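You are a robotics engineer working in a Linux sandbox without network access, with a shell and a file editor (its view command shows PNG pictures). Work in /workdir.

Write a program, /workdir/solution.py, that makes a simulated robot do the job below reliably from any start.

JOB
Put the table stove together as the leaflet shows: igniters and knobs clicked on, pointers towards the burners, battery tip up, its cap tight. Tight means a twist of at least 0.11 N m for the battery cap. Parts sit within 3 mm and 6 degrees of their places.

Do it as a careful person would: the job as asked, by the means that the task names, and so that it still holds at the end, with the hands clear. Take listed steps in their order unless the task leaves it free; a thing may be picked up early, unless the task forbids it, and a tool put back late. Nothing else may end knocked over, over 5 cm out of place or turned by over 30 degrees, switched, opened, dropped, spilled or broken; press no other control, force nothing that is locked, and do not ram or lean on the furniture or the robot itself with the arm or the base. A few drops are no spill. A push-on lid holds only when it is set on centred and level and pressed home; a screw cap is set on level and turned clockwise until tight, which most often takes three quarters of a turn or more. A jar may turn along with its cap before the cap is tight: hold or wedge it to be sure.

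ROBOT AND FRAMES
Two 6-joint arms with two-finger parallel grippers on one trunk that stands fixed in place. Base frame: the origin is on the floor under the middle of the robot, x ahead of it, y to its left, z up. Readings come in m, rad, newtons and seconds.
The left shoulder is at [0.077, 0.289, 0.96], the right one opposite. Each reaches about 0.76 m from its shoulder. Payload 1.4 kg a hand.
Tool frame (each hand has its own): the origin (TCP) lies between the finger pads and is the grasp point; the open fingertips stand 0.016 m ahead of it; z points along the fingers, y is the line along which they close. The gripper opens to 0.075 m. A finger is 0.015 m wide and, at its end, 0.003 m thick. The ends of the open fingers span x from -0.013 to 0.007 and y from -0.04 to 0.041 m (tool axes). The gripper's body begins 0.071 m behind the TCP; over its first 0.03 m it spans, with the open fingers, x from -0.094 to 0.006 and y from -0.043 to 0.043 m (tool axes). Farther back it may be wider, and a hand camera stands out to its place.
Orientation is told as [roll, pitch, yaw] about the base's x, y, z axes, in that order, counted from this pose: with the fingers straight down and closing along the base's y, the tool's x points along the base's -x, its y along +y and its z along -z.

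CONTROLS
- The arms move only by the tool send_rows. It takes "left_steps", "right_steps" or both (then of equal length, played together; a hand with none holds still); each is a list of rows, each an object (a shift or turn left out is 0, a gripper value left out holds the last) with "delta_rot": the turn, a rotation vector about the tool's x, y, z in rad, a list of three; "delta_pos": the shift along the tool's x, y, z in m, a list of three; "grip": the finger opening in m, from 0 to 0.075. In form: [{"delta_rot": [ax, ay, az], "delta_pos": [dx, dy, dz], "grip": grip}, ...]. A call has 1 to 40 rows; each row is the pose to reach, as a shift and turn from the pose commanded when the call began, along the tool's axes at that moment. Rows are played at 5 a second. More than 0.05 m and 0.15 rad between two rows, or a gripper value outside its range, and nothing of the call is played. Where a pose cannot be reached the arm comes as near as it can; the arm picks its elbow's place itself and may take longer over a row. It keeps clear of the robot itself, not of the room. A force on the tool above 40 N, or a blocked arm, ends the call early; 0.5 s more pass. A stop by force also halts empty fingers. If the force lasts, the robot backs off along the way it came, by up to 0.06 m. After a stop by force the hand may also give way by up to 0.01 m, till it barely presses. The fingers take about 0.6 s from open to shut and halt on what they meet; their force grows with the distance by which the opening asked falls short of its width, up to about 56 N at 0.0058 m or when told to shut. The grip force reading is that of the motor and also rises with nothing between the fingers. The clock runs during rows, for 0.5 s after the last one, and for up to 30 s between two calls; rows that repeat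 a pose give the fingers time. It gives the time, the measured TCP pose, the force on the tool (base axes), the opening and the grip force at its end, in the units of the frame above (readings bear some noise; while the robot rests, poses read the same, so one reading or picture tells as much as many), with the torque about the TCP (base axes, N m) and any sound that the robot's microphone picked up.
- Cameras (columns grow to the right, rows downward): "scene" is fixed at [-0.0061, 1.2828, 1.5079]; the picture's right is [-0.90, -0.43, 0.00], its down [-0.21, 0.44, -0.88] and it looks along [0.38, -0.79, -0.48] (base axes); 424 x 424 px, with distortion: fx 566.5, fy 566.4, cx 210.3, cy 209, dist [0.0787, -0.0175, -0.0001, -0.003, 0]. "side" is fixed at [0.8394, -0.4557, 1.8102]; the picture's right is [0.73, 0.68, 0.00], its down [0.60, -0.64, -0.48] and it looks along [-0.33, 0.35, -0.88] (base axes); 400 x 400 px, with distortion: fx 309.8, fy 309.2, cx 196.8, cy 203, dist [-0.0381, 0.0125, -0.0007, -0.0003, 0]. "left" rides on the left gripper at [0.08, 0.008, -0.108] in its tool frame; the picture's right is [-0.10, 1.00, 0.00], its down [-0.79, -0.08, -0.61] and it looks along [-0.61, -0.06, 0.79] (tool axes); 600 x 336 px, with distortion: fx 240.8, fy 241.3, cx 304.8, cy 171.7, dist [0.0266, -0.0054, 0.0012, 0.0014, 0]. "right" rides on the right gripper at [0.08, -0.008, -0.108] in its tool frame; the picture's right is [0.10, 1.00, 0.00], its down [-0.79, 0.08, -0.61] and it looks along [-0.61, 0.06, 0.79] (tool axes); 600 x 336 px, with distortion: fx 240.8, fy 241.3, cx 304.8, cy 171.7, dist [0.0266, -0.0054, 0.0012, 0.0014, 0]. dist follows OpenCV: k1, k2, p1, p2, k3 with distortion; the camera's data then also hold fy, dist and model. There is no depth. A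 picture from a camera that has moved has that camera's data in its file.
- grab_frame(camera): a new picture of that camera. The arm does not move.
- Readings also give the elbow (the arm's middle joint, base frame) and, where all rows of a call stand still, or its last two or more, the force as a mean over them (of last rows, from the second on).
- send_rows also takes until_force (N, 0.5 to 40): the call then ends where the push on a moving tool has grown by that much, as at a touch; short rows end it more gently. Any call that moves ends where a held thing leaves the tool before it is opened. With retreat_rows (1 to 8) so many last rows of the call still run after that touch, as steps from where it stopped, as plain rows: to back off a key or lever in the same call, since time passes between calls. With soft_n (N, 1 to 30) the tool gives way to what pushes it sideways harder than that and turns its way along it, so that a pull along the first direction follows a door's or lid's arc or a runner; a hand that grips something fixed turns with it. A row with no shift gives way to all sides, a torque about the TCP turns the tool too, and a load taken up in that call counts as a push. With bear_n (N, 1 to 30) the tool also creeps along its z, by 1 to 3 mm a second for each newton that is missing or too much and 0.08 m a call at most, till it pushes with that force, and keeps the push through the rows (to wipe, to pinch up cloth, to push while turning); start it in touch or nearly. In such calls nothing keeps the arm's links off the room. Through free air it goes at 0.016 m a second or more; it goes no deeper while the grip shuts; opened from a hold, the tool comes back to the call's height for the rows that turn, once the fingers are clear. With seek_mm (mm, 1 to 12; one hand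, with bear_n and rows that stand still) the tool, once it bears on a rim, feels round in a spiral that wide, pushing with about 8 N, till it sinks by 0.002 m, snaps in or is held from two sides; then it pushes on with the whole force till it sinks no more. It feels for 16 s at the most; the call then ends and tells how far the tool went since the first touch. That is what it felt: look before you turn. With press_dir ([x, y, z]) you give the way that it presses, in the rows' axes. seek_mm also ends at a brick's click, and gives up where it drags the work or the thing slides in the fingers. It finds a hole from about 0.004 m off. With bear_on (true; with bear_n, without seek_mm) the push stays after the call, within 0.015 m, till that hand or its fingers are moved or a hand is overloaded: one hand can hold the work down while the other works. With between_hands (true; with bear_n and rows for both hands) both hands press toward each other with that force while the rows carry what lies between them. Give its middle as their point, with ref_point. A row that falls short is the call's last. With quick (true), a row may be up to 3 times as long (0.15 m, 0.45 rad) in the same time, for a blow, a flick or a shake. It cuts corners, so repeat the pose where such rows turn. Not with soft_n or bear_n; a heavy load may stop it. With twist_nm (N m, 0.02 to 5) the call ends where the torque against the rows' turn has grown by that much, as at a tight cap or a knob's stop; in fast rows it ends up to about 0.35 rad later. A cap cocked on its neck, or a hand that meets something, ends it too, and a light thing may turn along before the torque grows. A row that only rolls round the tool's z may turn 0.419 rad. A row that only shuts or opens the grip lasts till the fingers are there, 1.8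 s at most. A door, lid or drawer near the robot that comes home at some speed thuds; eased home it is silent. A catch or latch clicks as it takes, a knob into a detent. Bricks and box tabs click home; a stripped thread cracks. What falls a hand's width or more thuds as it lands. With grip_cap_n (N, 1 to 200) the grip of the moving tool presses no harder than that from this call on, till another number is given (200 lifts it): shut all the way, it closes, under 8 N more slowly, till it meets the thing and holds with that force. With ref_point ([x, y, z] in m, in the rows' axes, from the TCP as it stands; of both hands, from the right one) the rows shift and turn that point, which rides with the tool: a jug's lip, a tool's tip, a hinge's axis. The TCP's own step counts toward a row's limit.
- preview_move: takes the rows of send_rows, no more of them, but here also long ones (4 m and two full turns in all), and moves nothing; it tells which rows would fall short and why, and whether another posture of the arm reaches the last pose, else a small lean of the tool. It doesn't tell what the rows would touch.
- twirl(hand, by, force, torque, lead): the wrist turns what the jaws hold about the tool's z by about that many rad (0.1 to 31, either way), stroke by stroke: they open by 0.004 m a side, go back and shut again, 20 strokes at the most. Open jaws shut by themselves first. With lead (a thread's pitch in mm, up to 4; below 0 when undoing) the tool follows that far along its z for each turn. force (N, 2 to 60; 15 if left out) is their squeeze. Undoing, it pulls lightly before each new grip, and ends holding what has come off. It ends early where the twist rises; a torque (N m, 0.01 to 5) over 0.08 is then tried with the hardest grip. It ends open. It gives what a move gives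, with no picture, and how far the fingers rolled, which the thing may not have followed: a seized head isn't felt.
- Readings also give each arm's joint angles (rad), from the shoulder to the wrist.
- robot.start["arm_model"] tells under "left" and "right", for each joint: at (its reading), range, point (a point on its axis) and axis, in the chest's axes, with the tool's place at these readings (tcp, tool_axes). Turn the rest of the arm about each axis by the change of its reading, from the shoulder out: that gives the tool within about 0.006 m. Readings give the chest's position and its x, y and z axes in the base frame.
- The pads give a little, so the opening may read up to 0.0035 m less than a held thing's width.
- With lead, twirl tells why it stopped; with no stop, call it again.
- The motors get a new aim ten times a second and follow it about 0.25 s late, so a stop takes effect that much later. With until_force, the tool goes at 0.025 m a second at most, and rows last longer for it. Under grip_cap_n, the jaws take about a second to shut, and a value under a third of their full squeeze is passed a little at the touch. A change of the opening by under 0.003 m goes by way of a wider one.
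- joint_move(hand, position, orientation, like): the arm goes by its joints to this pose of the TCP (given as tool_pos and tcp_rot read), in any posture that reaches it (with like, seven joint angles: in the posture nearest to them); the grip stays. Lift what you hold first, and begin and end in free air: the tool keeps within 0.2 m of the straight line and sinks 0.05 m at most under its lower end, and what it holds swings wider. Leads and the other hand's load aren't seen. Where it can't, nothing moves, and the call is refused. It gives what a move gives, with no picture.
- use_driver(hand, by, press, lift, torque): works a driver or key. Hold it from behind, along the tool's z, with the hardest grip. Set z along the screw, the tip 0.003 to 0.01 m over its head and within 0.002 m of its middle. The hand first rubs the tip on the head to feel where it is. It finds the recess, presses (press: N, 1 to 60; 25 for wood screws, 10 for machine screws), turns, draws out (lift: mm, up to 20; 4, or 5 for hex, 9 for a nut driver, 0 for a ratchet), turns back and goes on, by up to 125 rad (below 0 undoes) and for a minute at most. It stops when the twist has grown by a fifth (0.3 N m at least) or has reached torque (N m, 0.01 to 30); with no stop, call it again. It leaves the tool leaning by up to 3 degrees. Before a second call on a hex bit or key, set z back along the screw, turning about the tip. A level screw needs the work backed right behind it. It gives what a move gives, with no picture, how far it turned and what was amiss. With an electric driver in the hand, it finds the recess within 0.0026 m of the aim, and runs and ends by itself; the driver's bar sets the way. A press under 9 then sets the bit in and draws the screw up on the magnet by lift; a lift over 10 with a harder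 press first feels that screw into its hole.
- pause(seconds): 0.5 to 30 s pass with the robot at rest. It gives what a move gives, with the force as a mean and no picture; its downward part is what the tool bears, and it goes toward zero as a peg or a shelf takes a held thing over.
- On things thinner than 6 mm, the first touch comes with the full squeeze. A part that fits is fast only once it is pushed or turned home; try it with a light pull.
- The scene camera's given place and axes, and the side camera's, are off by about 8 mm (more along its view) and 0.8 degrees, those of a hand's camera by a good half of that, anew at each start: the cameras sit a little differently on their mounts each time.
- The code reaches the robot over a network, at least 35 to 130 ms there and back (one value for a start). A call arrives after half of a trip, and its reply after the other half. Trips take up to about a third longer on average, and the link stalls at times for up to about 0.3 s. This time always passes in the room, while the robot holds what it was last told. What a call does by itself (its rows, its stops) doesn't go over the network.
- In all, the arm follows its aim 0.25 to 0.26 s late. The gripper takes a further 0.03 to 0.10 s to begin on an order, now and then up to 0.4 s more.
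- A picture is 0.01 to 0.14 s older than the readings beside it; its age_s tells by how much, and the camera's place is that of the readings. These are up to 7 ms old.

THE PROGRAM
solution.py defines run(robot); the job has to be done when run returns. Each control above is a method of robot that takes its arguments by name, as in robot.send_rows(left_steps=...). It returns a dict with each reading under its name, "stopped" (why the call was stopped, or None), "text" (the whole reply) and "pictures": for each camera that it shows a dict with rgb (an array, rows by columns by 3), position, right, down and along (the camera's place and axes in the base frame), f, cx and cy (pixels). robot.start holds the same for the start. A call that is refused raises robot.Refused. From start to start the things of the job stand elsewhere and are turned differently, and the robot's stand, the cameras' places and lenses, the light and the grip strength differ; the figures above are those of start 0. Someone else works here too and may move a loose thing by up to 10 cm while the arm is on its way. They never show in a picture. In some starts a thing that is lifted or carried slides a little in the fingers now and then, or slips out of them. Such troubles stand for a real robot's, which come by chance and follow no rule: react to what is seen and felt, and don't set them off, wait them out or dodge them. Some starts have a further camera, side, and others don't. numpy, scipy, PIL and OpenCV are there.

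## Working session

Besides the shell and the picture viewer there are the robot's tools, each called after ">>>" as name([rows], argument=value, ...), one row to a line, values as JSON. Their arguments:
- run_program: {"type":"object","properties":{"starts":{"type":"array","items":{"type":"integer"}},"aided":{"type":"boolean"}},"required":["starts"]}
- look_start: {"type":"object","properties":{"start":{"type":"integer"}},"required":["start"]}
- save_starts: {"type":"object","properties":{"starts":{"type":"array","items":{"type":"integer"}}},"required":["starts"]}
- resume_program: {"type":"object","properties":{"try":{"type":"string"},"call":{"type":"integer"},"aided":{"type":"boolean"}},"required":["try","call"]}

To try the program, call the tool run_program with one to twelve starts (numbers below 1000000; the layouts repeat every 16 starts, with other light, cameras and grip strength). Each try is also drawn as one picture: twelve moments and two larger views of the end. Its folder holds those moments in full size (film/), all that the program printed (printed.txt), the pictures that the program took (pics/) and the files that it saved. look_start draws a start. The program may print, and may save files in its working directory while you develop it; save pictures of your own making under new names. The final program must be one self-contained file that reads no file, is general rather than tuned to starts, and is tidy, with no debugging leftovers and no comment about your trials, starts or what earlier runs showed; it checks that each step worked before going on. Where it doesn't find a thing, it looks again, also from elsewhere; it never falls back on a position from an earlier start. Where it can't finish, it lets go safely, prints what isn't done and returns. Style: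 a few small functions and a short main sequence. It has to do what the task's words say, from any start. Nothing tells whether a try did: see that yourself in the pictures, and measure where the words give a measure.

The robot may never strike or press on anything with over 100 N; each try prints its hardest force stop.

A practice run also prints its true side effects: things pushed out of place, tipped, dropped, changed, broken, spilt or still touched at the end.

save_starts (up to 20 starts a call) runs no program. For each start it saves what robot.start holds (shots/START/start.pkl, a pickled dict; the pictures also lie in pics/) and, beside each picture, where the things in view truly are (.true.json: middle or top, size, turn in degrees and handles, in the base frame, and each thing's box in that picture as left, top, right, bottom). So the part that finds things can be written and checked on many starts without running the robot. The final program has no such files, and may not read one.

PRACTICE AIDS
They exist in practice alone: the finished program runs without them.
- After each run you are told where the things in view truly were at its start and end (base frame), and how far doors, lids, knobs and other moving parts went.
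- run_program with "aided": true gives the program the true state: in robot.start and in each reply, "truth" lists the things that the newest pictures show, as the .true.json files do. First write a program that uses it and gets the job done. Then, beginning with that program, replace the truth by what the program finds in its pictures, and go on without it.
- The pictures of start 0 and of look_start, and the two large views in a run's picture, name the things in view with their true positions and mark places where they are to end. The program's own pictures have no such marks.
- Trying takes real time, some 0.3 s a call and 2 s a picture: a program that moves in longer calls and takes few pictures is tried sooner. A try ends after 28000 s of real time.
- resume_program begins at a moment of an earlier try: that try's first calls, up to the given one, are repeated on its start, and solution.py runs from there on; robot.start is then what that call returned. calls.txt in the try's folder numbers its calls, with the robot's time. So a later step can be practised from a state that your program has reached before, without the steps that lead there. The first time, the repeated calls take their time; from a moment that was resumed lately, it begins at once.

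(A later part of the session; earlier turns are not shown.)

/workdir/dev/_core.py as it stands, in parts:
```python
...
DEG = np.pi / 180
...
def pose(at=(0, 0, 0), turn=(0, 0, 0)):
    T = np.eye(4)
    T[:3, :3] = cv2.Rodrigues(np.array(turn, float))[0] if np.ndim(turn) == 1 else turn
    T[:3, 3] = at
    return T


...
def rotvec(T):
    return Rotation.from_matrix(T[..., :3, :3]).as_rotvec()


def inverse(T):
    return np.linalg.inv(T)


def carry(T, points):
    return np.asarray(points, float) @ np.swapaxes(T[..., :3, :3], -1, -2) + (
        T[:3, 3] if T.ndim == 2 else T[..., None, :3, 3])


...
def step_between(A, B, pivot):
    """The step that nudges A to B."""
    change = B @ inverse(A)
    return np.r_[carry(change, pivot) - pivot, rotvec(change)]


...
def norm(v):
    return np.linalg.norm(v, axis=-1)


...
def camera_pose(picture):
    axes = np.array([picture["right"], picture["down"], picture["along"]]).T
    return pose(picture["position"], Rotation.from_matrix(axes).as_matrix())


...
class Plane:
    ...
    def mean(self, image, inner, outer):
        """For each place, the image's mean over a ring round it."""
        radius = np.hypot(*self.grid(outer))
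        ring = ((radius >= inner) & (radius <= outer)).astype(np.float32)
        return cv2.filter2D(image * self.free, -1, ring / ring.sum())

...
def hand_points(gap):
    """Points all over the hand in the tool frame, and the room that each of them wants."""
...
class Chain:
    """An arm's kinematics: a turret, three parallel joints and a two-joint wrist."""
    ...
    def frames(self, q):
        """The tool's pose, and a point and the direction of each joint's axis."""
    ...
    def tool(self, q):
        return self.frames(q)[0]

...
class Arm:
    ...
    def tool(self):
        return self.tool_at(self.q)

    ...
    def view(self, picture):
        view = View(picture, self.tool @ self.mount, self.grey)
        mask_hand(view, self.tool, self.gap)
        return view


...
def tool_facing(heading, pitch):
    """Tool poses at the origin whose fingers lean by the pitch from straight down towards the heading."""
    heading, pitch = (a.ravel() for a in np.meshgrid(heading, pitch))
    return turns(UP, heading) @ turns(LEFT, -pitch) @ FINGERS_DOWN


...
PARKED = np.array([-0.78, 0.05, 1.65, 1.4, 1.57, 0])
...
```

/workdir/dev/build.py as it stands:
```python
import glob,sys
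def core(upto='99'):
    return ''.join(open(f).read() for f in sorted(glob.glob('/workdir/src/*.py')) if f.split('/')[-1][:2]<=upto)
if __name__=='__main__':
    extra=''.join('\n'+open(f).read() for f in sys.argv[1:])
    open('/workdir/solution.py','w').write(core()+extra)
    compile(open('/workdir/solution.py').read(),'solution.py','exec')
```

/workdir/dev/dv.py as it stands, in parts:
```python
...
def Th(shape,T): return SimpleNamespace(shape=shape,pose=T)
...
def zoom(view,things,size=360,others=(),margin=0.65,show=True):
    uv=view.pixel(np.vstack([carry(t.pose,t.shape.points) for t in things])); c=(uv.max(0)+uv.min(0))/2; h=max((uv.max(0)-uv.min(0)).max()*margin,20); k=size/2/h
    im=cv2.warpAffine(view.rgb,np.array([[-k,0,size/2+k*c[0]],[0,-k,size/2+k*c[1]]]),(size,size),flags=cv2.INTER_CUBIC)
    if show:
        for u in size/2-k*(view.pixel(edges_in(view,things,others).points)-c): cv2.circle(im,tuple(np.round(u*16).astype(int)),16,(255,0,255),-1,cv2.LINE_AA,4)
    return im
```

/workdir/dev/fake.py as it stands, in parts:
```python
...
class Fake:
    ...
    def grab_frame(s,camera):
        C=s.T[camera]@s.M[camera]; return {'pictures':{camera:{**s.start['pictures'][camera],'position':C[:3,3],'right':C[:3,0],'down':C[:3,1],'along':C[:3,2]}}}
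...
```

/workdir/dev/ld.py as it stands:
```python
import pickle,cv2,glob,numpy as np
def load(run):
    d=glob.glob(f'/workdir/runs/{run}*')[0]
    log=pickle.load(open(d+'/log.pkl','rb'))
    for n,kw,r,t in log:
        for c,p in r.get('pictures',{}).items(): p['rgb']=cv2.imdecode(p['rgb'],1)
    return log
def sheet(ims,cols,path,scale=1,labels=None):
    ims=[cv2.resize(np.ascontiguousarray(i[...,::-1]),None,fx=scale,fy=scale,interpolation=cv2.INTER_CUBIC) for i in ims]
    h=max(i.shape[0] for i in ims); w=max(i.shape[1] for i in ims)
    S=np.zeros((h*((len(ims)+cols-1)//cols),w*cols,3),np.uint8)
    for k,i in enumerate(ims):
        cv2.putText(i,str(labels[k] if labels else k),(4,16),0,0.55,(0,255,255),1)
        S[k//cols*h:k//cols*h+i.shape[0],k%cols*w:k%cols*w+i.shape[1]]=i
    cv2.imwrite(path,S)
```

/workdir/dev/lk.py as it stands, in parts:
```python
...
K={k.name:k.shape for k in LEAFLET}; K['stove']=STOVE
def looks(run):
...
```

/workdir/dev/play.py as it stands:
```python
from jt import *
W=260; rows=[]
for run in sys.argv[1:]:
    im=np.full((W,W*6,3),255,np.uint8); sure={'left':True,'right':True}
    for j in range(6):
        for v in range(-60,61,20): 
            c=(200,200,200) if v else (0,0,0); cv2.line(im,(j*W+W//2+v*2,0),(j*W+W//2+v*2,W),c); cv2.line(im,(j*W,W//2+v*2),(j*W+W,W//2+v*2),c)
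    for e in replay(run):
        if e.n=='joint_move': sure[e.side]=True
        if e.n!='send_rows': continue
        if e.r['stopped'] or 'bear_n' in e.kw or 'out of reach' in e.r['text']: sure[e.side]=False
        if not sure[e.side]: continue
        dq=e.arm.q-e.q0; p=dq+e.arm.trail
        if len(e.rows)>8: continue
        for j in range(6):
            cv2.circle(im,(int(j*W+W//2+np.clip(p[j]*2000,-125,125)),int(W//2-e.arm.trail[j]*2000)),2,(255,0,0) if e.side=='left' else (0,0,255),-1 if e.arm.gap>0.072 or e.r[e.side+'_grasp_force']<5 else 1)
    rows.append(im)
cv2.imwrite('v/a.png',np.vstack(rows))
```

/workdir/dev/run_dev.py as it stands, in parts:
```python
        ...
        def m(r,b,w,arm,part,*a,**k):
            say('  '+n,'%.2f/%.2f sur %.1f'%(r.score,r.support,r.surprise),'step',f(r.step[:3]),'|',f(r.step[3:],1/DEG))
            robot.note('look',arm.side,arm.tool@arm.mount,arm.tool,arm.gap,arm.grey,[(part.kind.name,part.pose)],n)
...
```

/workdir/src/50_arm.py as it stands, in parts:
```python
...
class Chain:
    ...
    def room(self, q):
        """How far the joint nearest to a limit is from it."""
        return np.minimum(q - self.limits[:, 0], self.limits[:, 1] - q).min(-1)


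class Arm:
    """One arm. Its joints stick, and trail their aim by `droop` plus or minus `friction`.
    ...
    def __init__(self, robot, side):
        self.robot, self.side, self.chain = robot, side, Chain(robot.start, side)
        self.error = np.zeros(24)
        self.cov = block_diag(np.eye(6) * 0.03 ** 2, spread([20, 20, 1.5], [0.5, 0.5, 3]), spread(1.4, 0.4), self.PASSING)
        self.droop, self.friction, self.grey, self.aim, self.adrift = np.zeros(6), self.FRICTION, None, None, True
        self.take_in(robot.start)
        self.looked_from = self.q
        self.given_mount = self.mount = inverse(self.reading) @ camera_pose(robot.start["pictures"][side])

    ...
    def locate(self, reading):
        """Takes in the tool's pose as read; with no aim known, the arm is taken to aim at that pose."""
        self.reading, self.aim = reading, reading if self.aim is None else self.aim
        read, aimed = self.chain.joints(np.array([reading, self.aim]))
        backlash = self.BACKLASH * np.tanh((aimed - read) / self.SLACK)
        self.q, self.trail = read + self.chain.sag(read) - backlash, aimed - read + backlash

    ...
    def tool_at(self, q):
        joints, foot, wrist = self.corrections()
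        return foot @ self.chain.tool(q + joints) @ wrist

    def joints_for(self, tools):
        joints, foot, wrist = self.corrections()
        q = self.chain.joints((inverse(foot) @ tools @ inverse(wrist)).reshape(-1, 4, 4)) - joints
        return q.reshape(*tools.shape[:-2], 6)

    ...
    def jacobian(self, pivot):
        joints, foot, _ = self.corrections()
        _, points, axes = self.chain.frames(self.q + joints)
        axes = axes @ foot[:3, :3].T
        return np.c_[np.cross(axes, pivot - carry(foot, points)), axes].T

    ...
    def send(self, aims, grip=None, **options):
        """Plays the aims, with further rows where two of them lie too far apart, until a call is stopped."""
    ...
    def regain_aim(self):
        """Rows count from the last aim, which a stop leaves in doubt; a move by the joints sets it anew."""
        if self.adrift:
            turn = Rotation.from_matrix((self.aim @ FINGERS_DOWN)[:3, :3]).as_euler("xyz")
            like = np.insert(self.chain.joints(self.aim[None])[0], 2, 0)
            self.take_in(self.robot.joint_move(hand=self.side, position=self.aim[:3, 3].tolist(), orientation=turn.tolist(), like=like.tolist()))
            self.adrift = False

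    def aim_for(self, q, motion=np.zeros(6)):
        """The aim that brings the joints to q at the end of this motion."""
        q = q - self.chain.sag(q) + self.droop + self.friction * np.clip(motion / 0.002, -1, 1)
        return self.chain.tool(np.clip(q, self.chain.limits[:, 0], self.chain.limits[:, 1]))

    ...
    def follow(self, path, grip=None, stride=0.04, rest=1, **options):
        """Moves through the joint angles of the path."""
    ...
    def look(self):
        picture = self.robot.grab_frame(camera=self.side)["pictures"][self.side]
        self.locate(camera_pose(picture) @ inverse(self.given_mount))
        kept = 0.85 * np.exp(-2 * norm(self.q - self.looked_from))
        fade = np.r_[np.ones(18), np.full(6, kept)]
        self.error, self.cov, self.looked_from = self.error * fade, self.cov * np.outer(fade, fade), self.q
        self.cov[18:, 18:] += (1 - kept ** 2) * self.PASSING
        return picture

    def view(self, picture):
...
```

View /workdir/v/a.png

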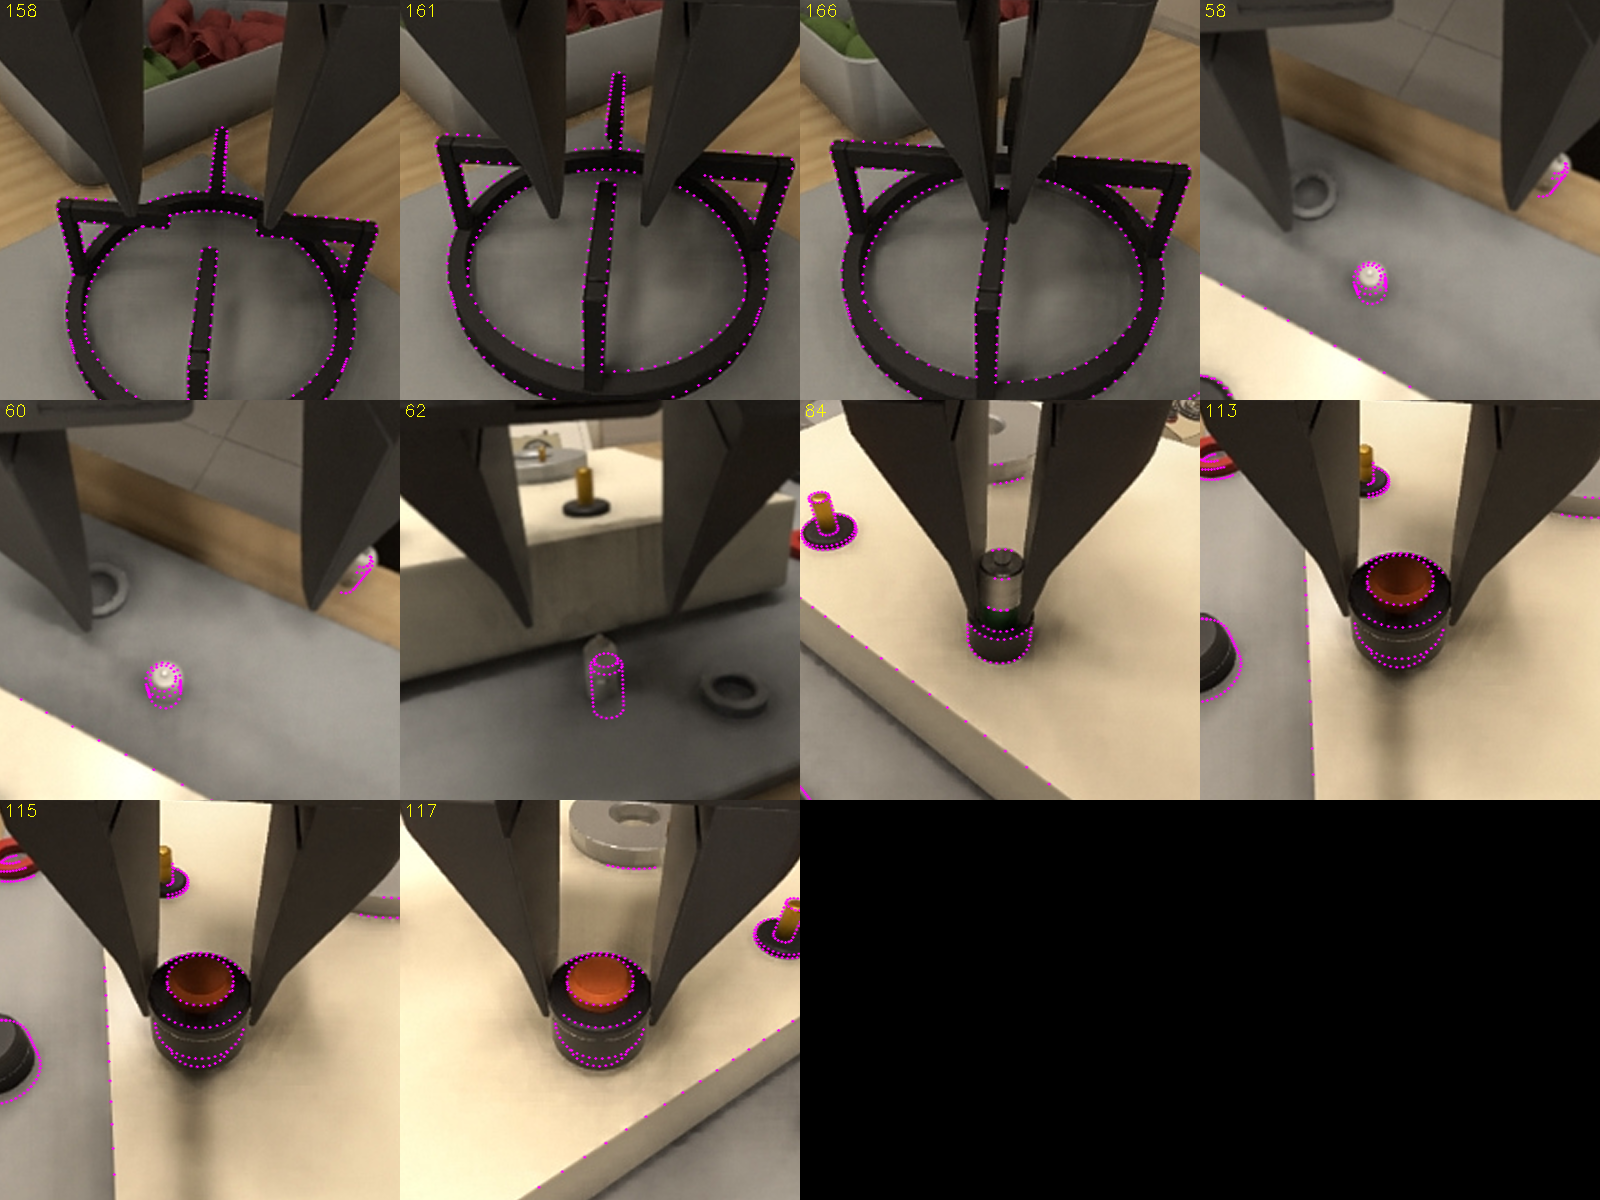

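```bash
cd /workdir; H=170 S=530 python dev/lk.py 009_start31:134-145 009_start79:119-128; grep -A40 "== 14" runs/009_start79/trace.txt | grep "held\|load\|send" | cut -c1-330 | tail -12
```

```text
109   send {} t213 gap 32.0 F -0.3 0.3 0.9 Mz 0.07  
111   held at -96.4 -59.9 -41.5 tilt 0.6 gap 32.0
111   load 0.66/0.66 sur 2.2 step 2.0 2.3 -0.5 | 0.3 0.4 -0.0
113   held at -0.7 -1.4 30.7 tilt 0.5 gap 32.0
113   load 0.53/0.53 sur 0.6 step -0.2 -0.2 0.2 | -0.1 0.0 0.0
118   held at -0.0 1.5 17.5 tilt 0.3 gap 32.0
118   load 0.53/0.53 sur 0.2 step 0.1 -0.0 -0.0 | 0.1 -0.2 -0.0
123   held at -0.4 -0.7 8.5 tilt 0.1 gap 32.0
123   load 0.42/0.42 sur 0.2 step 0.1 0.0 -0.1 | 0.1 -0.2 -0.0
124   send {'bear_n': 20, 'seek_mm': 4} t241 gap 32.0 F 0.3 -0.1 1.0 Mz 0.00 stopped in row 3 (left hand): it sank and bears again, or is held from two sides; the comm {'the left tool went since the first touch': [0.0025, 0.0013, -0.0105], 'heard': 'snap', 'stopped in row 3 (left hand)': 'it sank and bears again, or is held from
125   held at 3.0 0.7 -2.3 tilt 1.8 gap 32.0
125   load 0.72/0.72 sur 0.6 step -0.6 -0.3 0.3 | -0.2 -0.2 -0.0
```

View /workdir/v/a.png

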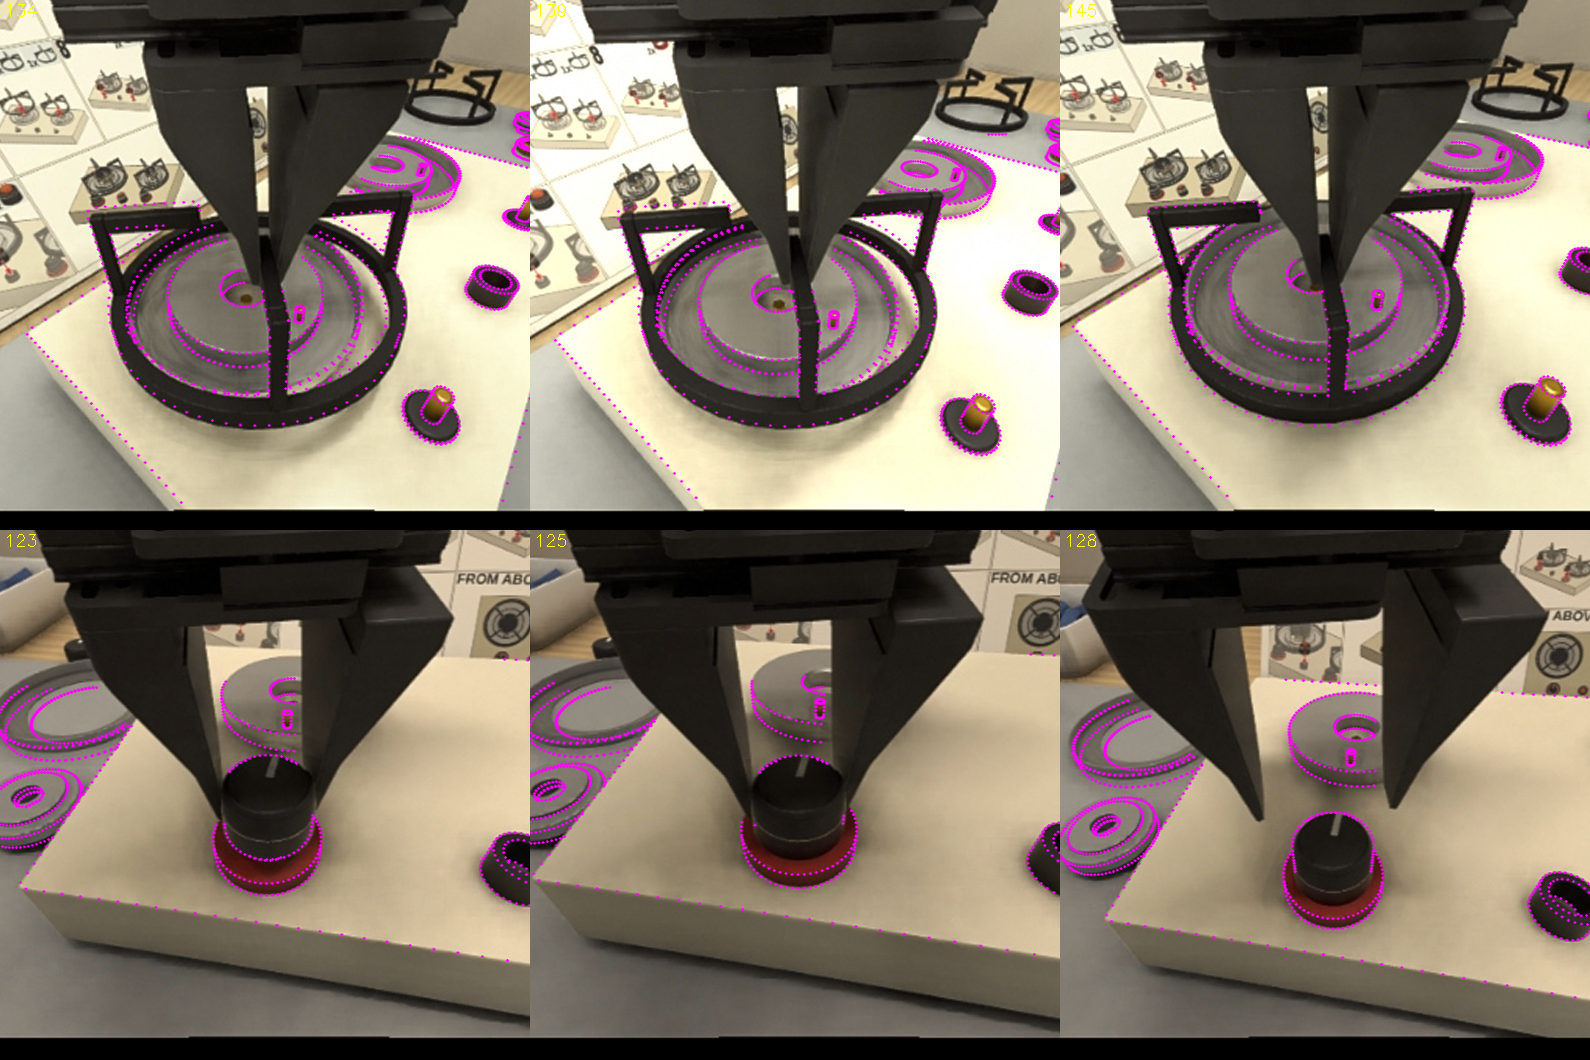

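```bash
cd /workdir
cat dev/ba2.py; python - <<'E'
import sys; sys.path.insert(0,'/workdir/dev')
from lk import *
ims=[];lab=[]
for run,ks,name in (('009_start95',(90,92,94,97,102,104),'battery cap'),('009_start95',(56,58,60,64,69,71),'battery'),('009_start79',(99,101,103,107,111,113),'knob'),('009_start47',(58,60,62),'igniter'),('009_start79',(59,61,70),'knob collar')):
    A=looks(run)
    for k in ks:
        if k not in A: k=min(A,key=lambda j:abs(j-k))
        L=A[k]; c=[T for a,T in L.things if a==name]
        T=min(c,key=lambda T:norm(T[:3,3]-L.view.tool[:3,3])); ims.append(zoom(L.view,[Th(K[name],T)],266,show=False,margin=0.8)); lab.append(k)
sheet(ims,6,'v/a.png',1,lab)
E
```

```text
from dv import *
def bundle(make,par,V,free,scales=(1.5,1.5,1,1,.7,.7,.5,.5,.5),psig=2.0):
    """V: dicts view,T,cov,mid[,others]; shape params by nearest-point differences"""
    from scipy.spatial import cKDTree
    par=dict(par); p0=np.array([par[k] for k in free],float)
    for sc in scales:
        sh=make(par); shs=[make({**par,k:par[k]+0.02}) for k in free]; cur=np.array([par[k] for k in free],float)
        A=np.eye(len(free))/psig**2; b=(p0-cur)/psig**2
        for v in V:
            view=v['view']; piv=carry(v['T'],v['mid']); e=edges_in(view,[Th(sh,v['T'])],v.get('others',()))
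            if len(e.points)<12: continue
            f=refine(view,e,piv,v['cov'],np.zeros(6),(sc,sc)); v['T']=T=nudged(v['T'],f.step,piv); v['q']=f.support
            e=edges_in(view,[Th(sh,T)],v.get('others',())); uv,n,L,M=projected(view,e,np.zeros(6),piv); J=np.einsum('nk,nki->ni',n,M)
            at,w=view.edges_near(uv,n,e.dark,max(2.5*sc,2.5)); eye=carry(inverse(T),view.eye); Jp=[]
            for s2 in shs:
                P=carry(T,s2.edges(eye)[0]); d,i=cKDTree(P).query(e.points); Jp.append(np.where(d<4e-5,((view.pixel(P[i])-uv)*n).sum(1)/0.02,0))
            Jp=np.array(Jp).T
            k=w*np.exp(-0.5*(at/sc)**2); k/=k.sum(1,keepdims=True)+0.15; k*=np.minimum(L/3,1)[:,None]; W=k.sum(1); y=(k*at).sum(1)
            Hc=np.linalg.inv((J.T*W)@J+0.5*np.linalg.inv(v['cov'])); B=(Jp.T*W)@J
            A+=(Jp.T*W)@Jp-B@Hc@B.T; b+=Jp.T@y-B@Hc@(J.T@y)
        for k,x in zip(free,np.linalg.solve(A,b)*1.3): par[k]+=x
    print({k:round(float(par[k]),2) for k in free},'q',np.mean([v.get('q',0) for v in V]).round(3),'n',len(V))
    return par
```

View /workdir/v/a.png

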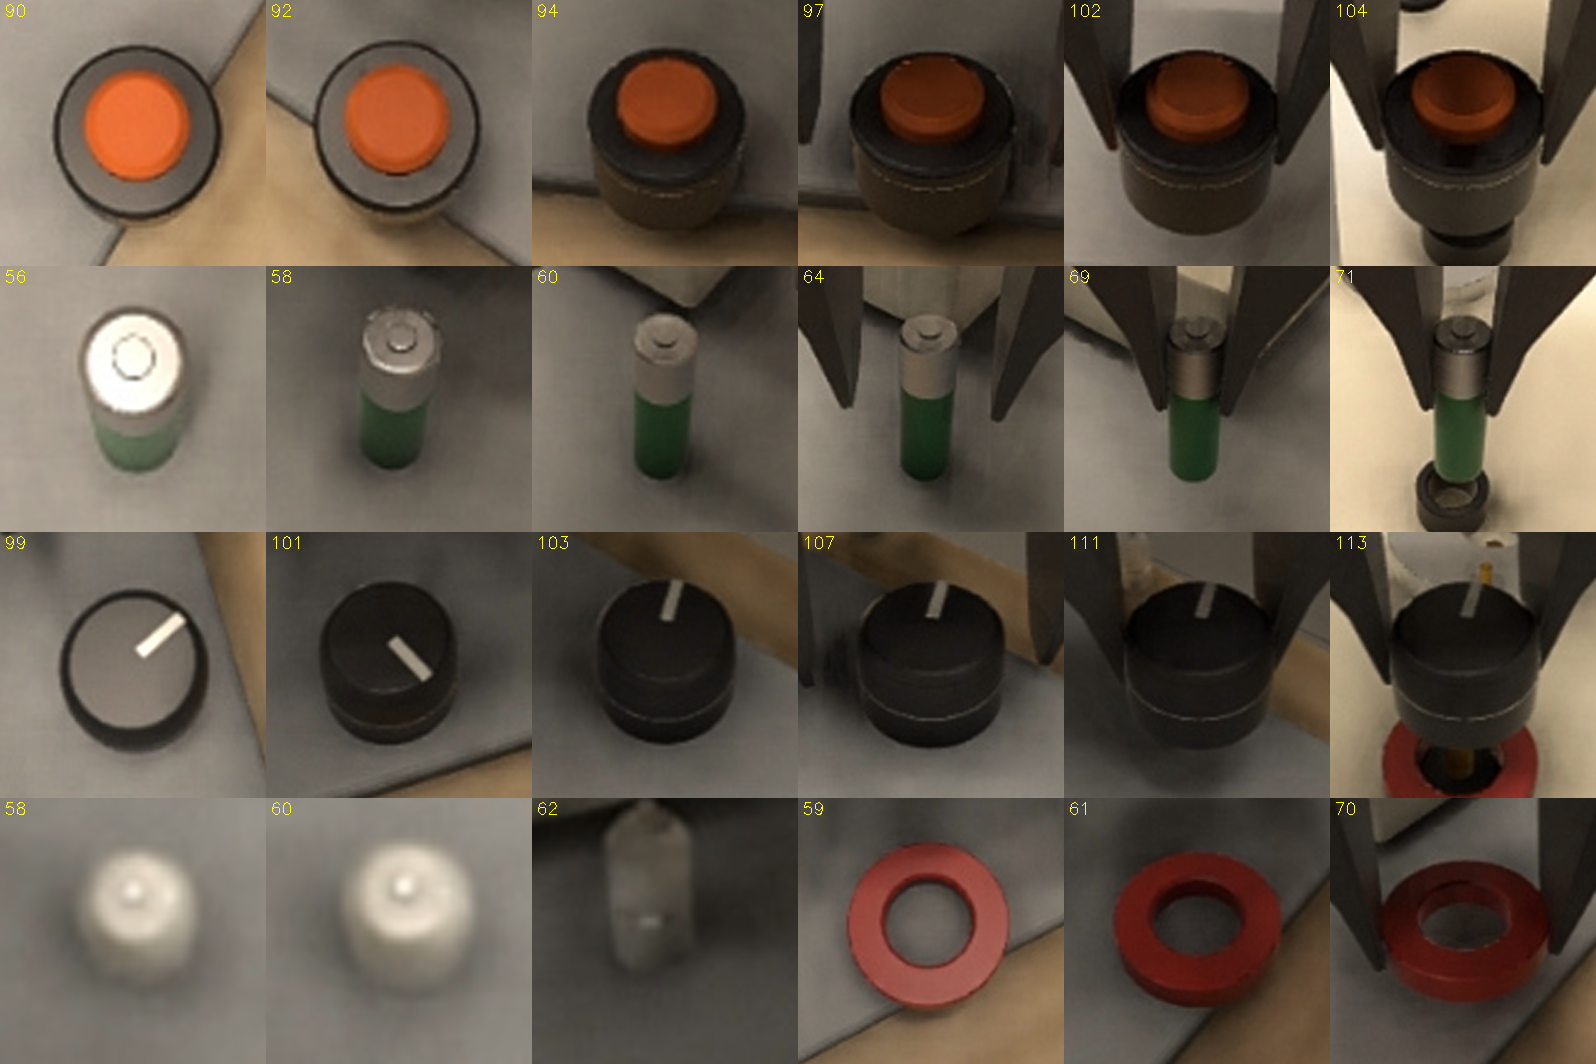

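```bash
cd /workdir; python - <<'E'
def sub(f,a,b,n=1):
    s=open(f).read(); assert a in s,(f,a); open(f,'w').write(s.replace(a,b) if n==0 else s.replace(a,b,n))
f='src/50_arm.py'
sub(f,'''        picture = self.robot.grab_frame(camera=self.side)["pictures"][self.side]
        self.locate(camera_pose(picture) @ inverse(self.given_mount))
''','')
sub(f,"        return picture\n",'        return self.robot.grab_frame(camera=self.side)["pictures"][self.side]\n')
sub(f,"self.given_mount = self.mount = ","self.mount = ")
E
cat > dev/run_rep.py <<'E'
import pickle,time,os
def run(robot):
    arms=[Arm(robot,s) for s in('left','right')]; out=[]; rng=np.random.default_rng(1); body=[]
    for a in arms: a.regain_aim(); a.follow([PARKED])
    n=int(os.getcwd().split('start')[-1])
    for a in arms:
        sg=np.sign(a.chain.foot[1])
        for x,y,p,h in((0.5,0.05,20,-30),(0.33,0.3,10,0),(0.4,0.05,5,-60)):
            T=tool_facing([h*sg*DEG],[p*DEG])[0]; T[:3,3]=x,y*sg,0.9
            q0=a.joints_for(T); a.follow([q0])
            for v,(D,rows) in enumerate(((1,1),(1,3),(1.6,4),(1,7))):
                d=np.array([0,-0.02,-0.02,0.04,0,0])*D
                for t in range(4):
                    q=a.joints_for(pose(rng.normal(size=3)*0.0015)@T); m=q-a.q; m[1:4]=-d[1:4]; mb=m.copy(); mb[1:4]=d[1:4]
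                    aims=[a.aim_for(q+d,mb)]*2+[a.aim_for(q+d*(1-(k+1)/rows),m) for k in range(rows)]
                    a.send(aims+aims[-1:]*2); out.append((a.side,(x,y),v,a.q-q,step_between(a.tool_at(q),a.tool,a.tool[:3,3]),a.jacobian(a.tool[:3,3])))
        if n==100:
          for k in range(130):
            T=tool_facing([rng.uniform(-2.4,0.9)*sg],[rng.uniform(-30,40)*DEG])[0]; T[:3,3]=rng.uniform(0.14,0.32),sg*rng.uniform(-0.12,0.2),rng.uniform(0.77,0.98)
            q=a.joints_for(T)
            if a.chain.room(q)<0.05: continue
            S=inverse(a.aim)@np.array([a.chain.tool(a.q+(q-a.q)*t) for t in np.linspace(0,1,21)[1:]])
            r=robot.preview_move(**{a.side+'_steps':[{'delta_pos':M[:3,3].tolist(),'delta_rot':rotvec(M).tolist()} for M in S]})
            body.append((a.side,a.q,q,{k:v for k,v in r.items() if k!='pictures'}))
        a.follow([PARKED])
    pickle.dump((out,body,robot.start['arm_model']),open('rep.pkl','wb'))
E
python dev/build.py dev/run_rep.py
```

```text
(no output)
```

>>> run_program(starts=[100,47])

```text
start 100: the program ran to its end; ended at 276 s after 349 calls; force stops 0; side effects: none; picture: runs/010_start100/film.png
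truly, at the start (base frame, m): table stove body middle [0.524, -0.07, 0.788], turned -90.0 degrees; large spill ring middle [0.603, 0.22, 0.756], turned -90.0 degrees; large burner base middle [0.466, 0.384, 0.761], turned 95.0 degrees; large flame ring middle [0.473, 0.275, 0.756], turned -90.0 degrees; large burner cap middle [0.351, 0.364, 0.757], turned 59.0 degrees; large pan support middle [0.588, 0.375, 0.778], turned -90.0 degrees; knob collar middle [0.315, 0.114, 0.752], turned -79.0 degrees; small spill ring middle [0.701, -0.382, 0.754], turned -86.0 degrees; small burner base middle [0.368, -0.239, 0.761], turned 8.0 degrees; small flame ring middle [0.357, -0.156, 0.756], turned 125.0 degrees; small burner cap middle [0.436, -0.563, 0.757], turned -143.0 degrees; small pan support middle [0.564, -0.579, 0.778], turned 78.0 degrees; knob collar middle [0.408, -0.363, 0.754], turned 20.0 degrees; battery middle [0.703, -0.244, 0.765], turned 34.0 degrees; igniter middle [0.406, 0.178, 0.762], turned 162.0 degrees; control knob middle [0.328, 0.177, 0.761], turned 120.0 degrees
truly, at the end (base frame, m): table stove body middle [0.524, -0.07, 0.788], turned -90.0 degrees; large spill ring middle [0.603, 0.22, 0.756], turned -90.0 degrees; large burner base middle [0.466, 0.384, 0.761], turned 95.0 degrees; large flame ring middle [0.473, 0.275, 0.756], turned -90.0 degrees; large burner cap middle [0.351, 0.364, 0.757], turned 59.0 degrees; large pan support middle [0.588, 0.375, 0.778], turned -90.0 degrees; knob collar middle [0.315, 0.114, 0.752], turned -79.0 degrees; small spill ring middle [0.701, -0.382, 0.754], turned -86.0 degrees; small burner base middle [0.368, -0.239, 0.761], turned 8.0 degrees; small flame ring middle [0.357, -0.156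, 0.756], turned 125.0 degrees; small burner cap middle [0.436, -0.563, 0.757], turned -143.0 degrees; small pan support middle [0.564, -0.579, 0.778], turned 78.0 degrees; knob collar middle [0.408, -0.363, 0.754], turned 20.0 degrees; battery middle [0.703, -0.244, 0.765], turned 34.0 degrees; igniter middle [0.406, 0.178, 0.762], turned 162.0 degrees; control knob middle [0.328, 0.177, 0.761], turned 120.0 degrees

start 47: the program ran to its end; ended at 246 s after 108 calls; force stops 0; side effects: none; picture: runs/010_start47/film.png
truly, at the start (base frame, m): table stove body middle [0.474, -0.07, 0.788], turned -90.0 degrees; large spill ring middle [0.553, 0.22, 0.756], turned -90.0 degrees; large burner base middle [0.428, 0.18, 0.761], turned -90.0 degrees; large flame ring middle [0.39, 0.26, 0.756], turned -63.0 degrees; large burner cap middle [0.319, 0.362, 0.757], turned 129.0 degrees; large pan support middle [0.536, 0.413, 0.778], turned 157.0 degrees; knob collar middle [0.289, 0.145, 0.754], turned 38.0 degrees; small spill ring middle [0.53, -0.333, 0.756], turned 92.0 degrees; small burner base middle [0.421, -0.512, 0.761], turned 111.0 degrees; small flame ring middle [0.403, -0.437, 0.756], turned 136.0 degrees; small burner cap middle [0.311, -0.548, 0.757], turned -154.0 degrees; small pan support middle [0.538, -0.515, 0.778], turned -90.0 degrees; knob collar middle [0.4, -0.325, 0.754], turned 76.0 degrees; battery middle [0.318, -0.276, 0.775], turned 60.0 degrees; igniter middle [0.328, -0.147, 0.762], turned -56.0 degrees; control knob middle [0.651, 0.273, 0.751], turned -85.0 degrees
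truly, at the end (base frame, m): table stove body middle [0.474, -0.07, 0.788], turned -90.0 degrees; large spill ring middle [0.553, 0.22, 0.756], turned -90.0 degrees; large burner base middle [0.428, 0.18, 0.761], turned -90.0 degrees; large flame ring middle [0.39, 0.26, 0.756], turned -63.0 degrees; large burner cap middle [0.319, 0.362, 0.757], turned 129.0 degrees; large pan support middle [0.536, 0.413, 0.778], turned 157.0 degrees; knob collar middle [0.289, 0.145, 0.754], turned 38.0 degrees; small spill ring middle [0.53, -0.333, 0.756], turned 92.0 degrees; small burner base middle [0.421, -0.512, 0.761], turned 111.0 degrees; small flame ring middle [0.403, -0.437, 0.756], turned 136.0 degrees; small burner cap middle [0.311, -0.548, 0.757], turned -154.0 degrees; small pan support middle [0.538, -0.515, 0.778], turned -90.0 degrees; knob collar middle [0.4, -0.325, 0.754], turned 76.0 degrees; battery middle [0.318, -0.276, 0.775], turned 60.0 degrees; igniter middle [0.328, -0.147, 0.762], turned -56.0 degrees; control knob middle [0.651, 0.273, 0.751], turned -85.0 degrees
```

```bash
cd /workdir; cat > /tmp/a.py <<'E'
import sys; sys.path.insert(0,'/workdir/dev')
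from dv import *
f=lambda v:' '.join('%5.1f'%x for x in v*1e3)
for run in ('100','47'):
    out,body,_=pickle.load(open(f'runs/010_start{run}/rep.pkl','rb'))
    S=np.array([o[4] for o in out]).reshape(6,4,4,6); E=np.array([o[3] for o in out]).reshape(6,4,4,6)
    for v in range(4):
        d=np.diff(S[:,v],axis=1).reshape(-1,6); e=np.diff(E[:,v],axis=1).reshape(-1,6)
        print(run,v,'succ diff rms',f(np.sqrt((d**2).mean(0))[:3]),'max',f(abs(d).max(0)[:3]),'| joints',f(np.sqrt((e**2).mean(0))))
    for p in range(6): print('   ',' | '.join(f(S[p,v].mean(0)[:3]) for v in range(4)),' || ',f(E[p,2].mean(0)))
out,body,_=pickle.load(open(f'runs/010_start100/rep.pkl','rb'))
print(len(body),[b[3] for b in body if 'body' in b[3]['text']][0],body[0][3]['text'][:300])
E
python /tmp/a.py
```

```text
100 0 succ diff rms   1.5   1.5   1.0 max   2.9   3.7   3.1 | joints   3.7   5.8   9.8   7.2   2.6   8.5
100 1 succ diff rms   0.8   1.2   2.2 max   2.3   2.5   6.5 | joints   2.3   3.5  10.2   7.3   1.9   6.2
100 2 succ diff rms   0.9   1.4   1.0 max   2.6   3.5   3.7 | joints   3.5   4.4   7.6   6.5   2.5   7.9
100 3 succ diff rms   0.8   1.0   1.1 max   1.5   2.3   2.8 | joints   2.4   4.5   5.9   5.0   1.6   7.9
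     -0.5   1.3  -1.5 |  -1.2   0.8  -2.4 |  -0.9   0.7  -1.3 |  -0.7   0.7  -0.7  ||   -0.4   1.6   1.5   2.8  -0.2   0.2
     -2.9   0.0  -4.4 |  -1.1   0.5  -2.8 |  -1.1  -0.6  -2.6 |  -1.3   0.2  -2.5  ||    1.1  12.3  -2.0   4.0  -0.8   2.9
     -1.2   0.8  -3.7 |  -0.4   0.2  -1.5 |  -0.9   0.6  -1.3 |  -0.0   0.2  -1.1  ||   -0.2   1.5   3.0   0.9  -1.7  -2.0
     -0.6  -0.1  -1.4 |  -0.0  -0.3  -0.5 |  -0.7  -0.0  -1.4 |  -0.2  -0.5  -0.7  ||    0.4   2.2   1.1   0.7  -0.8   0.1
     -2.4  -0.5  -4.4 |  -1.3   0.3  -3.6 |  -0.9  -0.3  -3.1 |  -0.9   0.4  -3.4  ||   -1.3   9.7   2.9  -2.5  -0.2  -0.4
     -0.5  -0.7  -2.5 |  -0.3  -0.1  -1.9 |  -0.2  -0.2  -1.4 |  -0.4   0.3  -1.5  ||    0.2  -0.2   5.9  -4.9   0.2  -2.1
47 0 succ diff rms   1.3   1.8   1.9 max   2.4   4.2   5.0 | joints   3.2   6.8  12.5   8.8   3.9   6.6
47 1 succ diff rms   1.0   1.3   1.7 max   2.5   2.7   5.4 | joints   2.8   5.0   7.7   7.2   3.6   9.1
47 2 succ diff rms   1.1   2.1   1.4 max   1.9   4.5   3.7 | joints   5.0   6.4  11.7   8.1   3.5   7.8
47 3 succ diff rms   0.8   1.0   0.8 max   1.8   2.0   1.6 | joints   2.2   4.0   5.8   4.2   4.3   9.5
     -0.7   0.2  -1.8 |   0.0   0.1  -0.2 |  -1.6  -0.1  -2.6 |  -0.4   0.8  -0.5  ||    1.3  -0.4  10.2  -4.6  -1.2   0.6
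     -2.1  -1.3  -5.9 |  -1.0   0.1  -4.0 |  -0.6  -0.7  -3.5 |  -0.9  -0.1  -3.3  ||    2.9  12.7   1.6  -3.1   0.6   0.6
     -0.8  -0.1  -2.5 |  -0.7   0.1  -2.2 |  -0.2   0.1  -1.6 |  -0.3   0.0  -1.7  ||    0.1   3.5   0.7  -0.7  -0.4  -1.8
     -2.0  -1.9  -3.3 |  -1.6  -1.0  -3.4 |  -1.2  -0.6  -0.3 |  -1.0  -0.6  -0.3  ||   -0.0  -3.1   6.2   0.0  -0.7  -0.1
     -3.0   0.7  -5.2 |  -1.2  -0.4  -3.5 |  -1.2   0.6  -2.7 |  -1.1  -0.2  -2.9  ||    1.3   9.0   2.0  -0.2  -1.5  -0.4
      0.3  -0.7  -2.8 |  -0.5  -1.1  -2.7 |   0.0  -1.0  -0.9 |  -1.0   0.1  -0.4  ||   -1.8   1.0   2.0  -0.1   0.4  -0.5
241 {'stopped': None, 'text': "left hand would fall short: row 20 (row 20: the arm would meet the robot's body; short by 0.017 m and 0.105 rad; no clear posture reaches the last pose from here)", 'left hand would fall short': "row 20 (row 20: the arm would meet the robot's body; short by 0.017 m and 0.105 rad; no clear posture reaches the last pose from here)"} every row is in reach
```

```bash
cd /workdir; cat > /tmp/a.py <<'E'
import sys; sys.path.insert(0,'/workdir/dev')
from dv import *
import re,collections
out,body,_=pickle.load(open(f'runs/010_start100/rep.pkl','rb')); st=pickle.load(open('shots/4/start.pkl','rb')); C={s:Chain(st,s) for s in('left','right')}
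X=[];Y=[];why=collections.Counter();TT=[]
for s,q0,q,r in body:
    m=re.search(r'\(row (\d+): ([^;]*)',r['text']); k=int(m[1]) if m else 21; why[m and m[2]]+=1
    for t,y in ((k-1,0),(k,1)):
        if t<=20 and (not y or 'body' in m[2]):
            T=C[s].tool(q0+(q-q0)*t/20); X.append(carry(T,hand_points(0.075)[0])); Y.append(y); TT.append(T)
print(why); X=np.array(X); Y=np.array(Y)>0
res=[]
for x0 in np.arange(-0.1,0.13,0.02):
  for b in np.arange(0,0.16,0.03):
    for zt in (0.9,1.0,1.1,2):
      d=np.sqrt(np.maximum(X[...,0]-x0,0)**2+np.maximum(abs(X[...,1])-b,0)**2+np.maximum(X[...,2]-zt,0)**2).min(1)
      R=d[Y].max(); res.append(((d[~Y]<R).sum(),x0,b,zt,R,np.percentile(d[~Y],[0,5])))
for r in sorted(res,key=lambda r:r[0])[:6]: print(r)
print(Y.sum(),len(Y))
for T,x in zip(np.array(TT)[Y][:25],X[Y]): i=np.argmin(np.hypot(x[:,0],x[:,1])); print(T[:3,3],x[i],hand_points(.075)[0][i])
E
python /tmp/a.py
```

```text
Counter({None: 197, "the arm would meet the robot's body": 44})
(np.int64(102), np.float64(0.12000000000000002), np.float64(0.15), 0.9, np.float64(0.047013453692886564), array([0., 0.]))
(np.int64(110), np.float64(0.10000000000000003), np.float64(0.15), 0.9, np.float64(0.06701345369288655), array([0., 0.]))
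(np.int64(114), np.float64(0.08000000000000004), np.float64(0.15), 0.9, np.float64(0.08701345369288654), array([0.  , 0.01]))
(np.int64(118), np.float64(0.060000000000000026), np.float64(0.12), 0.9, np.float64(0.1106898330169672), array([0.  , 0.03]))
(np.int64(118), np.float64(0.060000000000000026), np.float64(0.15), 0.9, np.float64(0.10701345369288656), array([0.  , 0.03]))
(np.int64(118), np.float64(0.08000000000000004), np.float64(0.12), 0.9, np.float64(0.09269685078933342), array([0.  , 0.01]))
44 285
[0.19 0.15 0.8 ] [0.11 0.1  0.89] [ 0.1   0.02 -0.09]
[0.21 0.12 0.78] [0.09 0.07 0.87] [ 0.1  -0.02 -0.12]
[0.21 0.03 0.81] [ 0.16 -0.01  0.92] [-0.09 -0.05 -0.07]
[ 0.16 -0.11  0.81] [ 0.09 -0.08  0.92] [ 0.1   0.02 -0.09]
[0.21 0.04 0.84] [ 0.15 -0.03  0.95] [-0.07 -0.05 -0.1 ]
[0.2  0.16 0.86] [0.12 0.09 0.96] [-0.09 -0.05 -0.1 ]
[0.27 0.11 0.8 ] [0.16 0.12 0.97] [-0.01 -0.04 -0.2 ]
[ 0.22 -0.08  0.81] [ 0.17 -0.05  0.86] [ 0.   -0.06 -0.05]
[ 0.19 -0.04  0.88] [ 0.13 -0.02  0.92] [ 0.   -0.06 -0.05]
[ 0.19 -0.08  0.85] [ 0.05 -0.03  0.91] [ 0.1  -0.02 -0.12]
[0.19 0.11 0.85] [0.14 0.07 0.96] [-0.09 -0.05 -0.07]
[ 0.19 -0.11  0.83] [ 0.15 -0.06  0.88] [ 0.    0.06 -0.05]
[0.2 0.1 0.8] [0.16 0.05 0.84] [ 0.   -0.06 -0.05]
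[ 0.24 -0.05  0.79] [0.11 0.   0.87] [ 0.1  -0.02 -0.12]
[0.18 0.12 0.85] [0.08 0.04 0.93] [ 0.1  -0.02 -0.12]
[ 0.18 -0.06  0.79] [ 0.1  -0.03  0.89] [ 0.1   0.01 -0.09]
[ 0.2  -0.01  0.86] [ 0.14 -0.02  0.9 ] [ 0.   -0.06 -0.05]
[0.2  0.06 0.86] [ 0.14 -0.02  0.96] [-0.07 -0.05 -0.1 ]
[ 0.19 -0.08  0.86] [ 0.15 -0.03  0.91] [ 0.    0.06 -0.05]
[0.2  0.02 0.86] [0.13 0.03 0.9 ] [ 0.   -0.06 -0.05]
[ 0.2  -0.15  0.86] [ 0.18 -0.07  0.96] [-0.09  0.05 -0.07]
[ 0.18 -0.05  0.84] [ 0.07 -0.02  0.95] [ 0.1  -0.01 -0.12]
[0.2  0.05 0.87] [0.13 0.07 0.98] [-0.09  0.05 -0.07]
[ 0.19 -0.1   0.81] [ 0.16 -0.04  0.86] [ 0.    0.06 -0.05]
[ 0.2  -0.19  0.84] [ 0.16 -0.15  0.95] [-0.09  0.05 -0.07]
```

```bash
cd /workdir; cat > /tmp/a.py <<'E'
import sys; sys.path.insert(0,'/workdir/dev')
from dv import *
import re,collections
out,body,_=pickle.load(open(f'runs/010_start100/rep.pkl','rb')); st=pickle.load(open('shots/4/start.pkl','rb')); C={s:Chain(st,s) for s in('left','right')}
P=[];Y=[];Q=[]
for s,q0,q,r in body:
    m=re.search(r'\(row (\d+): ([^;]*)',r['text']); k=int(m[1]) if m else 21
    for t,y in ((k-1,0),(k,1)):
        if t<=20:
            T,pts,_=C[s].frames(q0+(q-q0)*t/20); p=np.vstack([pts[2:5],carry(T,[[0,0,0],[-0.044,0,-0.1],[.08,0,-.108]])]); p[:,1]*=np.sign(C[s].foot[1]); P.append(p); Y.append(y); Q.append(q0+(q-q0)*t/20)
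P=np.array(P);Y=np.array(Y);Q=np.array(Q)
im=np.full((800,1600,3),255,np.uint8)
for j in range(6):
    for v in np.arange(-0.2,0.41,0.1):
        cv2.line(im,(j*260+int(v*700) if v>=0 else 0,0),(j*260+int(v*700) if v>=0 else 0,800),(200,200,200)); cv2.line(im,(0,int(260-v*700)),(1600,int(260-v*700)),(0,0,0) if abs(v)<.01 else (200,200,200))
    for p,y in zip(P[:,j],Y):
        c=(0,0,255) if y else (200,120,0); cv2.circle(im,(int(j*260+p[0]*700),int(260-p[1]*700)),3,c,-1); cv2.circle(im,(int(j*260+p[0]*700),int(780-(p[2]-.77)*700)),3,c,-1)
cv2.imwrite('v/a.png',im)
print(Q[Y>0].round(1)[:44].T)
E
python /tmp/a.py
```

```text
[[ 0.6  0.9  0.9  1.2  1.2  1.   0.8  1.2  1.2  1.3  0.8  1.2  1.   1.1  1.   1.1  1.1  1.2  1.1  1.1  0.8  1.   1.1  0.9  0.4  1.3  0.8  0.8  0.9  1.1  1.3  1.2  1.3  1.   0.9  0.7  1.   1.   0.9
   1.2  0.8  1.1  1.   1. ]
 [ 0.1  0.2  0.2  0.9  0.4 -0.   0.1  0.7  0.4  0.4 -0.2  0.7  0.7  0.5 -0.   0.8  0.3  0.3  0.5  0.1 -0.3  0.2  0.3  0.5 -0.4  0.4  0.3 -0.  -0.2  0.6  0.6  0.7  0.7  0.2  0.3 -0.4  0.4  0.1  0.1
   0.9 -0.2  0.6  0.6  0.3]
 [ 2.6  2.5  2.4  1.4  1.9  2.4  2.6  1.6  1.8  1.9  2.6  1.5  1.8  2.   2.4  1.6  2.   2.   1.7  2.2  2.6  2.2  1.9  2.   2.7  1.9  2.2  2.4  2.4  1.7  1.7  1.3  1.6  2.3  2.4  2.5  2.1  2.3  2.2
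   1.3  2.5  1.9  1.6  2.3]
 [ 0.5  0.3  0.2  1.   0.9  0.8 -0.1  0.7  0.8  0.5  0.5  1.   1.   0.3  0.8  0.9  0.6  0.9  0.9  0.5  0.6  0.8  0.6  0.9  0.6  1.1  0.8  0.6  0.8  1.   0.8  1.1  0.6  0.5  0.4  0.9  0.7  0.5  0.8
   1.2  0.8  0.4  1.   0. ]
 [ 1.5  1.8  1.2  1.4  1.6  1.6  1.7  1.4  1.4  1.9  1.1  1.6  1.6  1.8  1.9  1.5  1.5  1.6  1.5  1.5  1.5  1.7  1.1  1.5  1.   2.1  1.3  1.6  1.4  1.6  1.9  1.6  1.8  1.5  1.6  1.2  1.6  1.5  1.6
   1.8  1.8  1.8  1.4  1.4]
 [ 1.4  1.1 -0.7  1.1 -0.6 -1.   0.2 -0.7 -0.5  0.7 -0.9  1.7 -0.1  0.6  1.5  0.8 -0.1 -0.5  1.8 -0.3 -0.3  1.4 -1.   0.2 -1.2  1.7  0.9  0.3 -1.2  0.1  1.1  0.3  0.8 -0.5  0.6 -1.3 -0.4 -0.3 -0.1
  -0.6  1.5  0.6  0.5 -0.3]]
```

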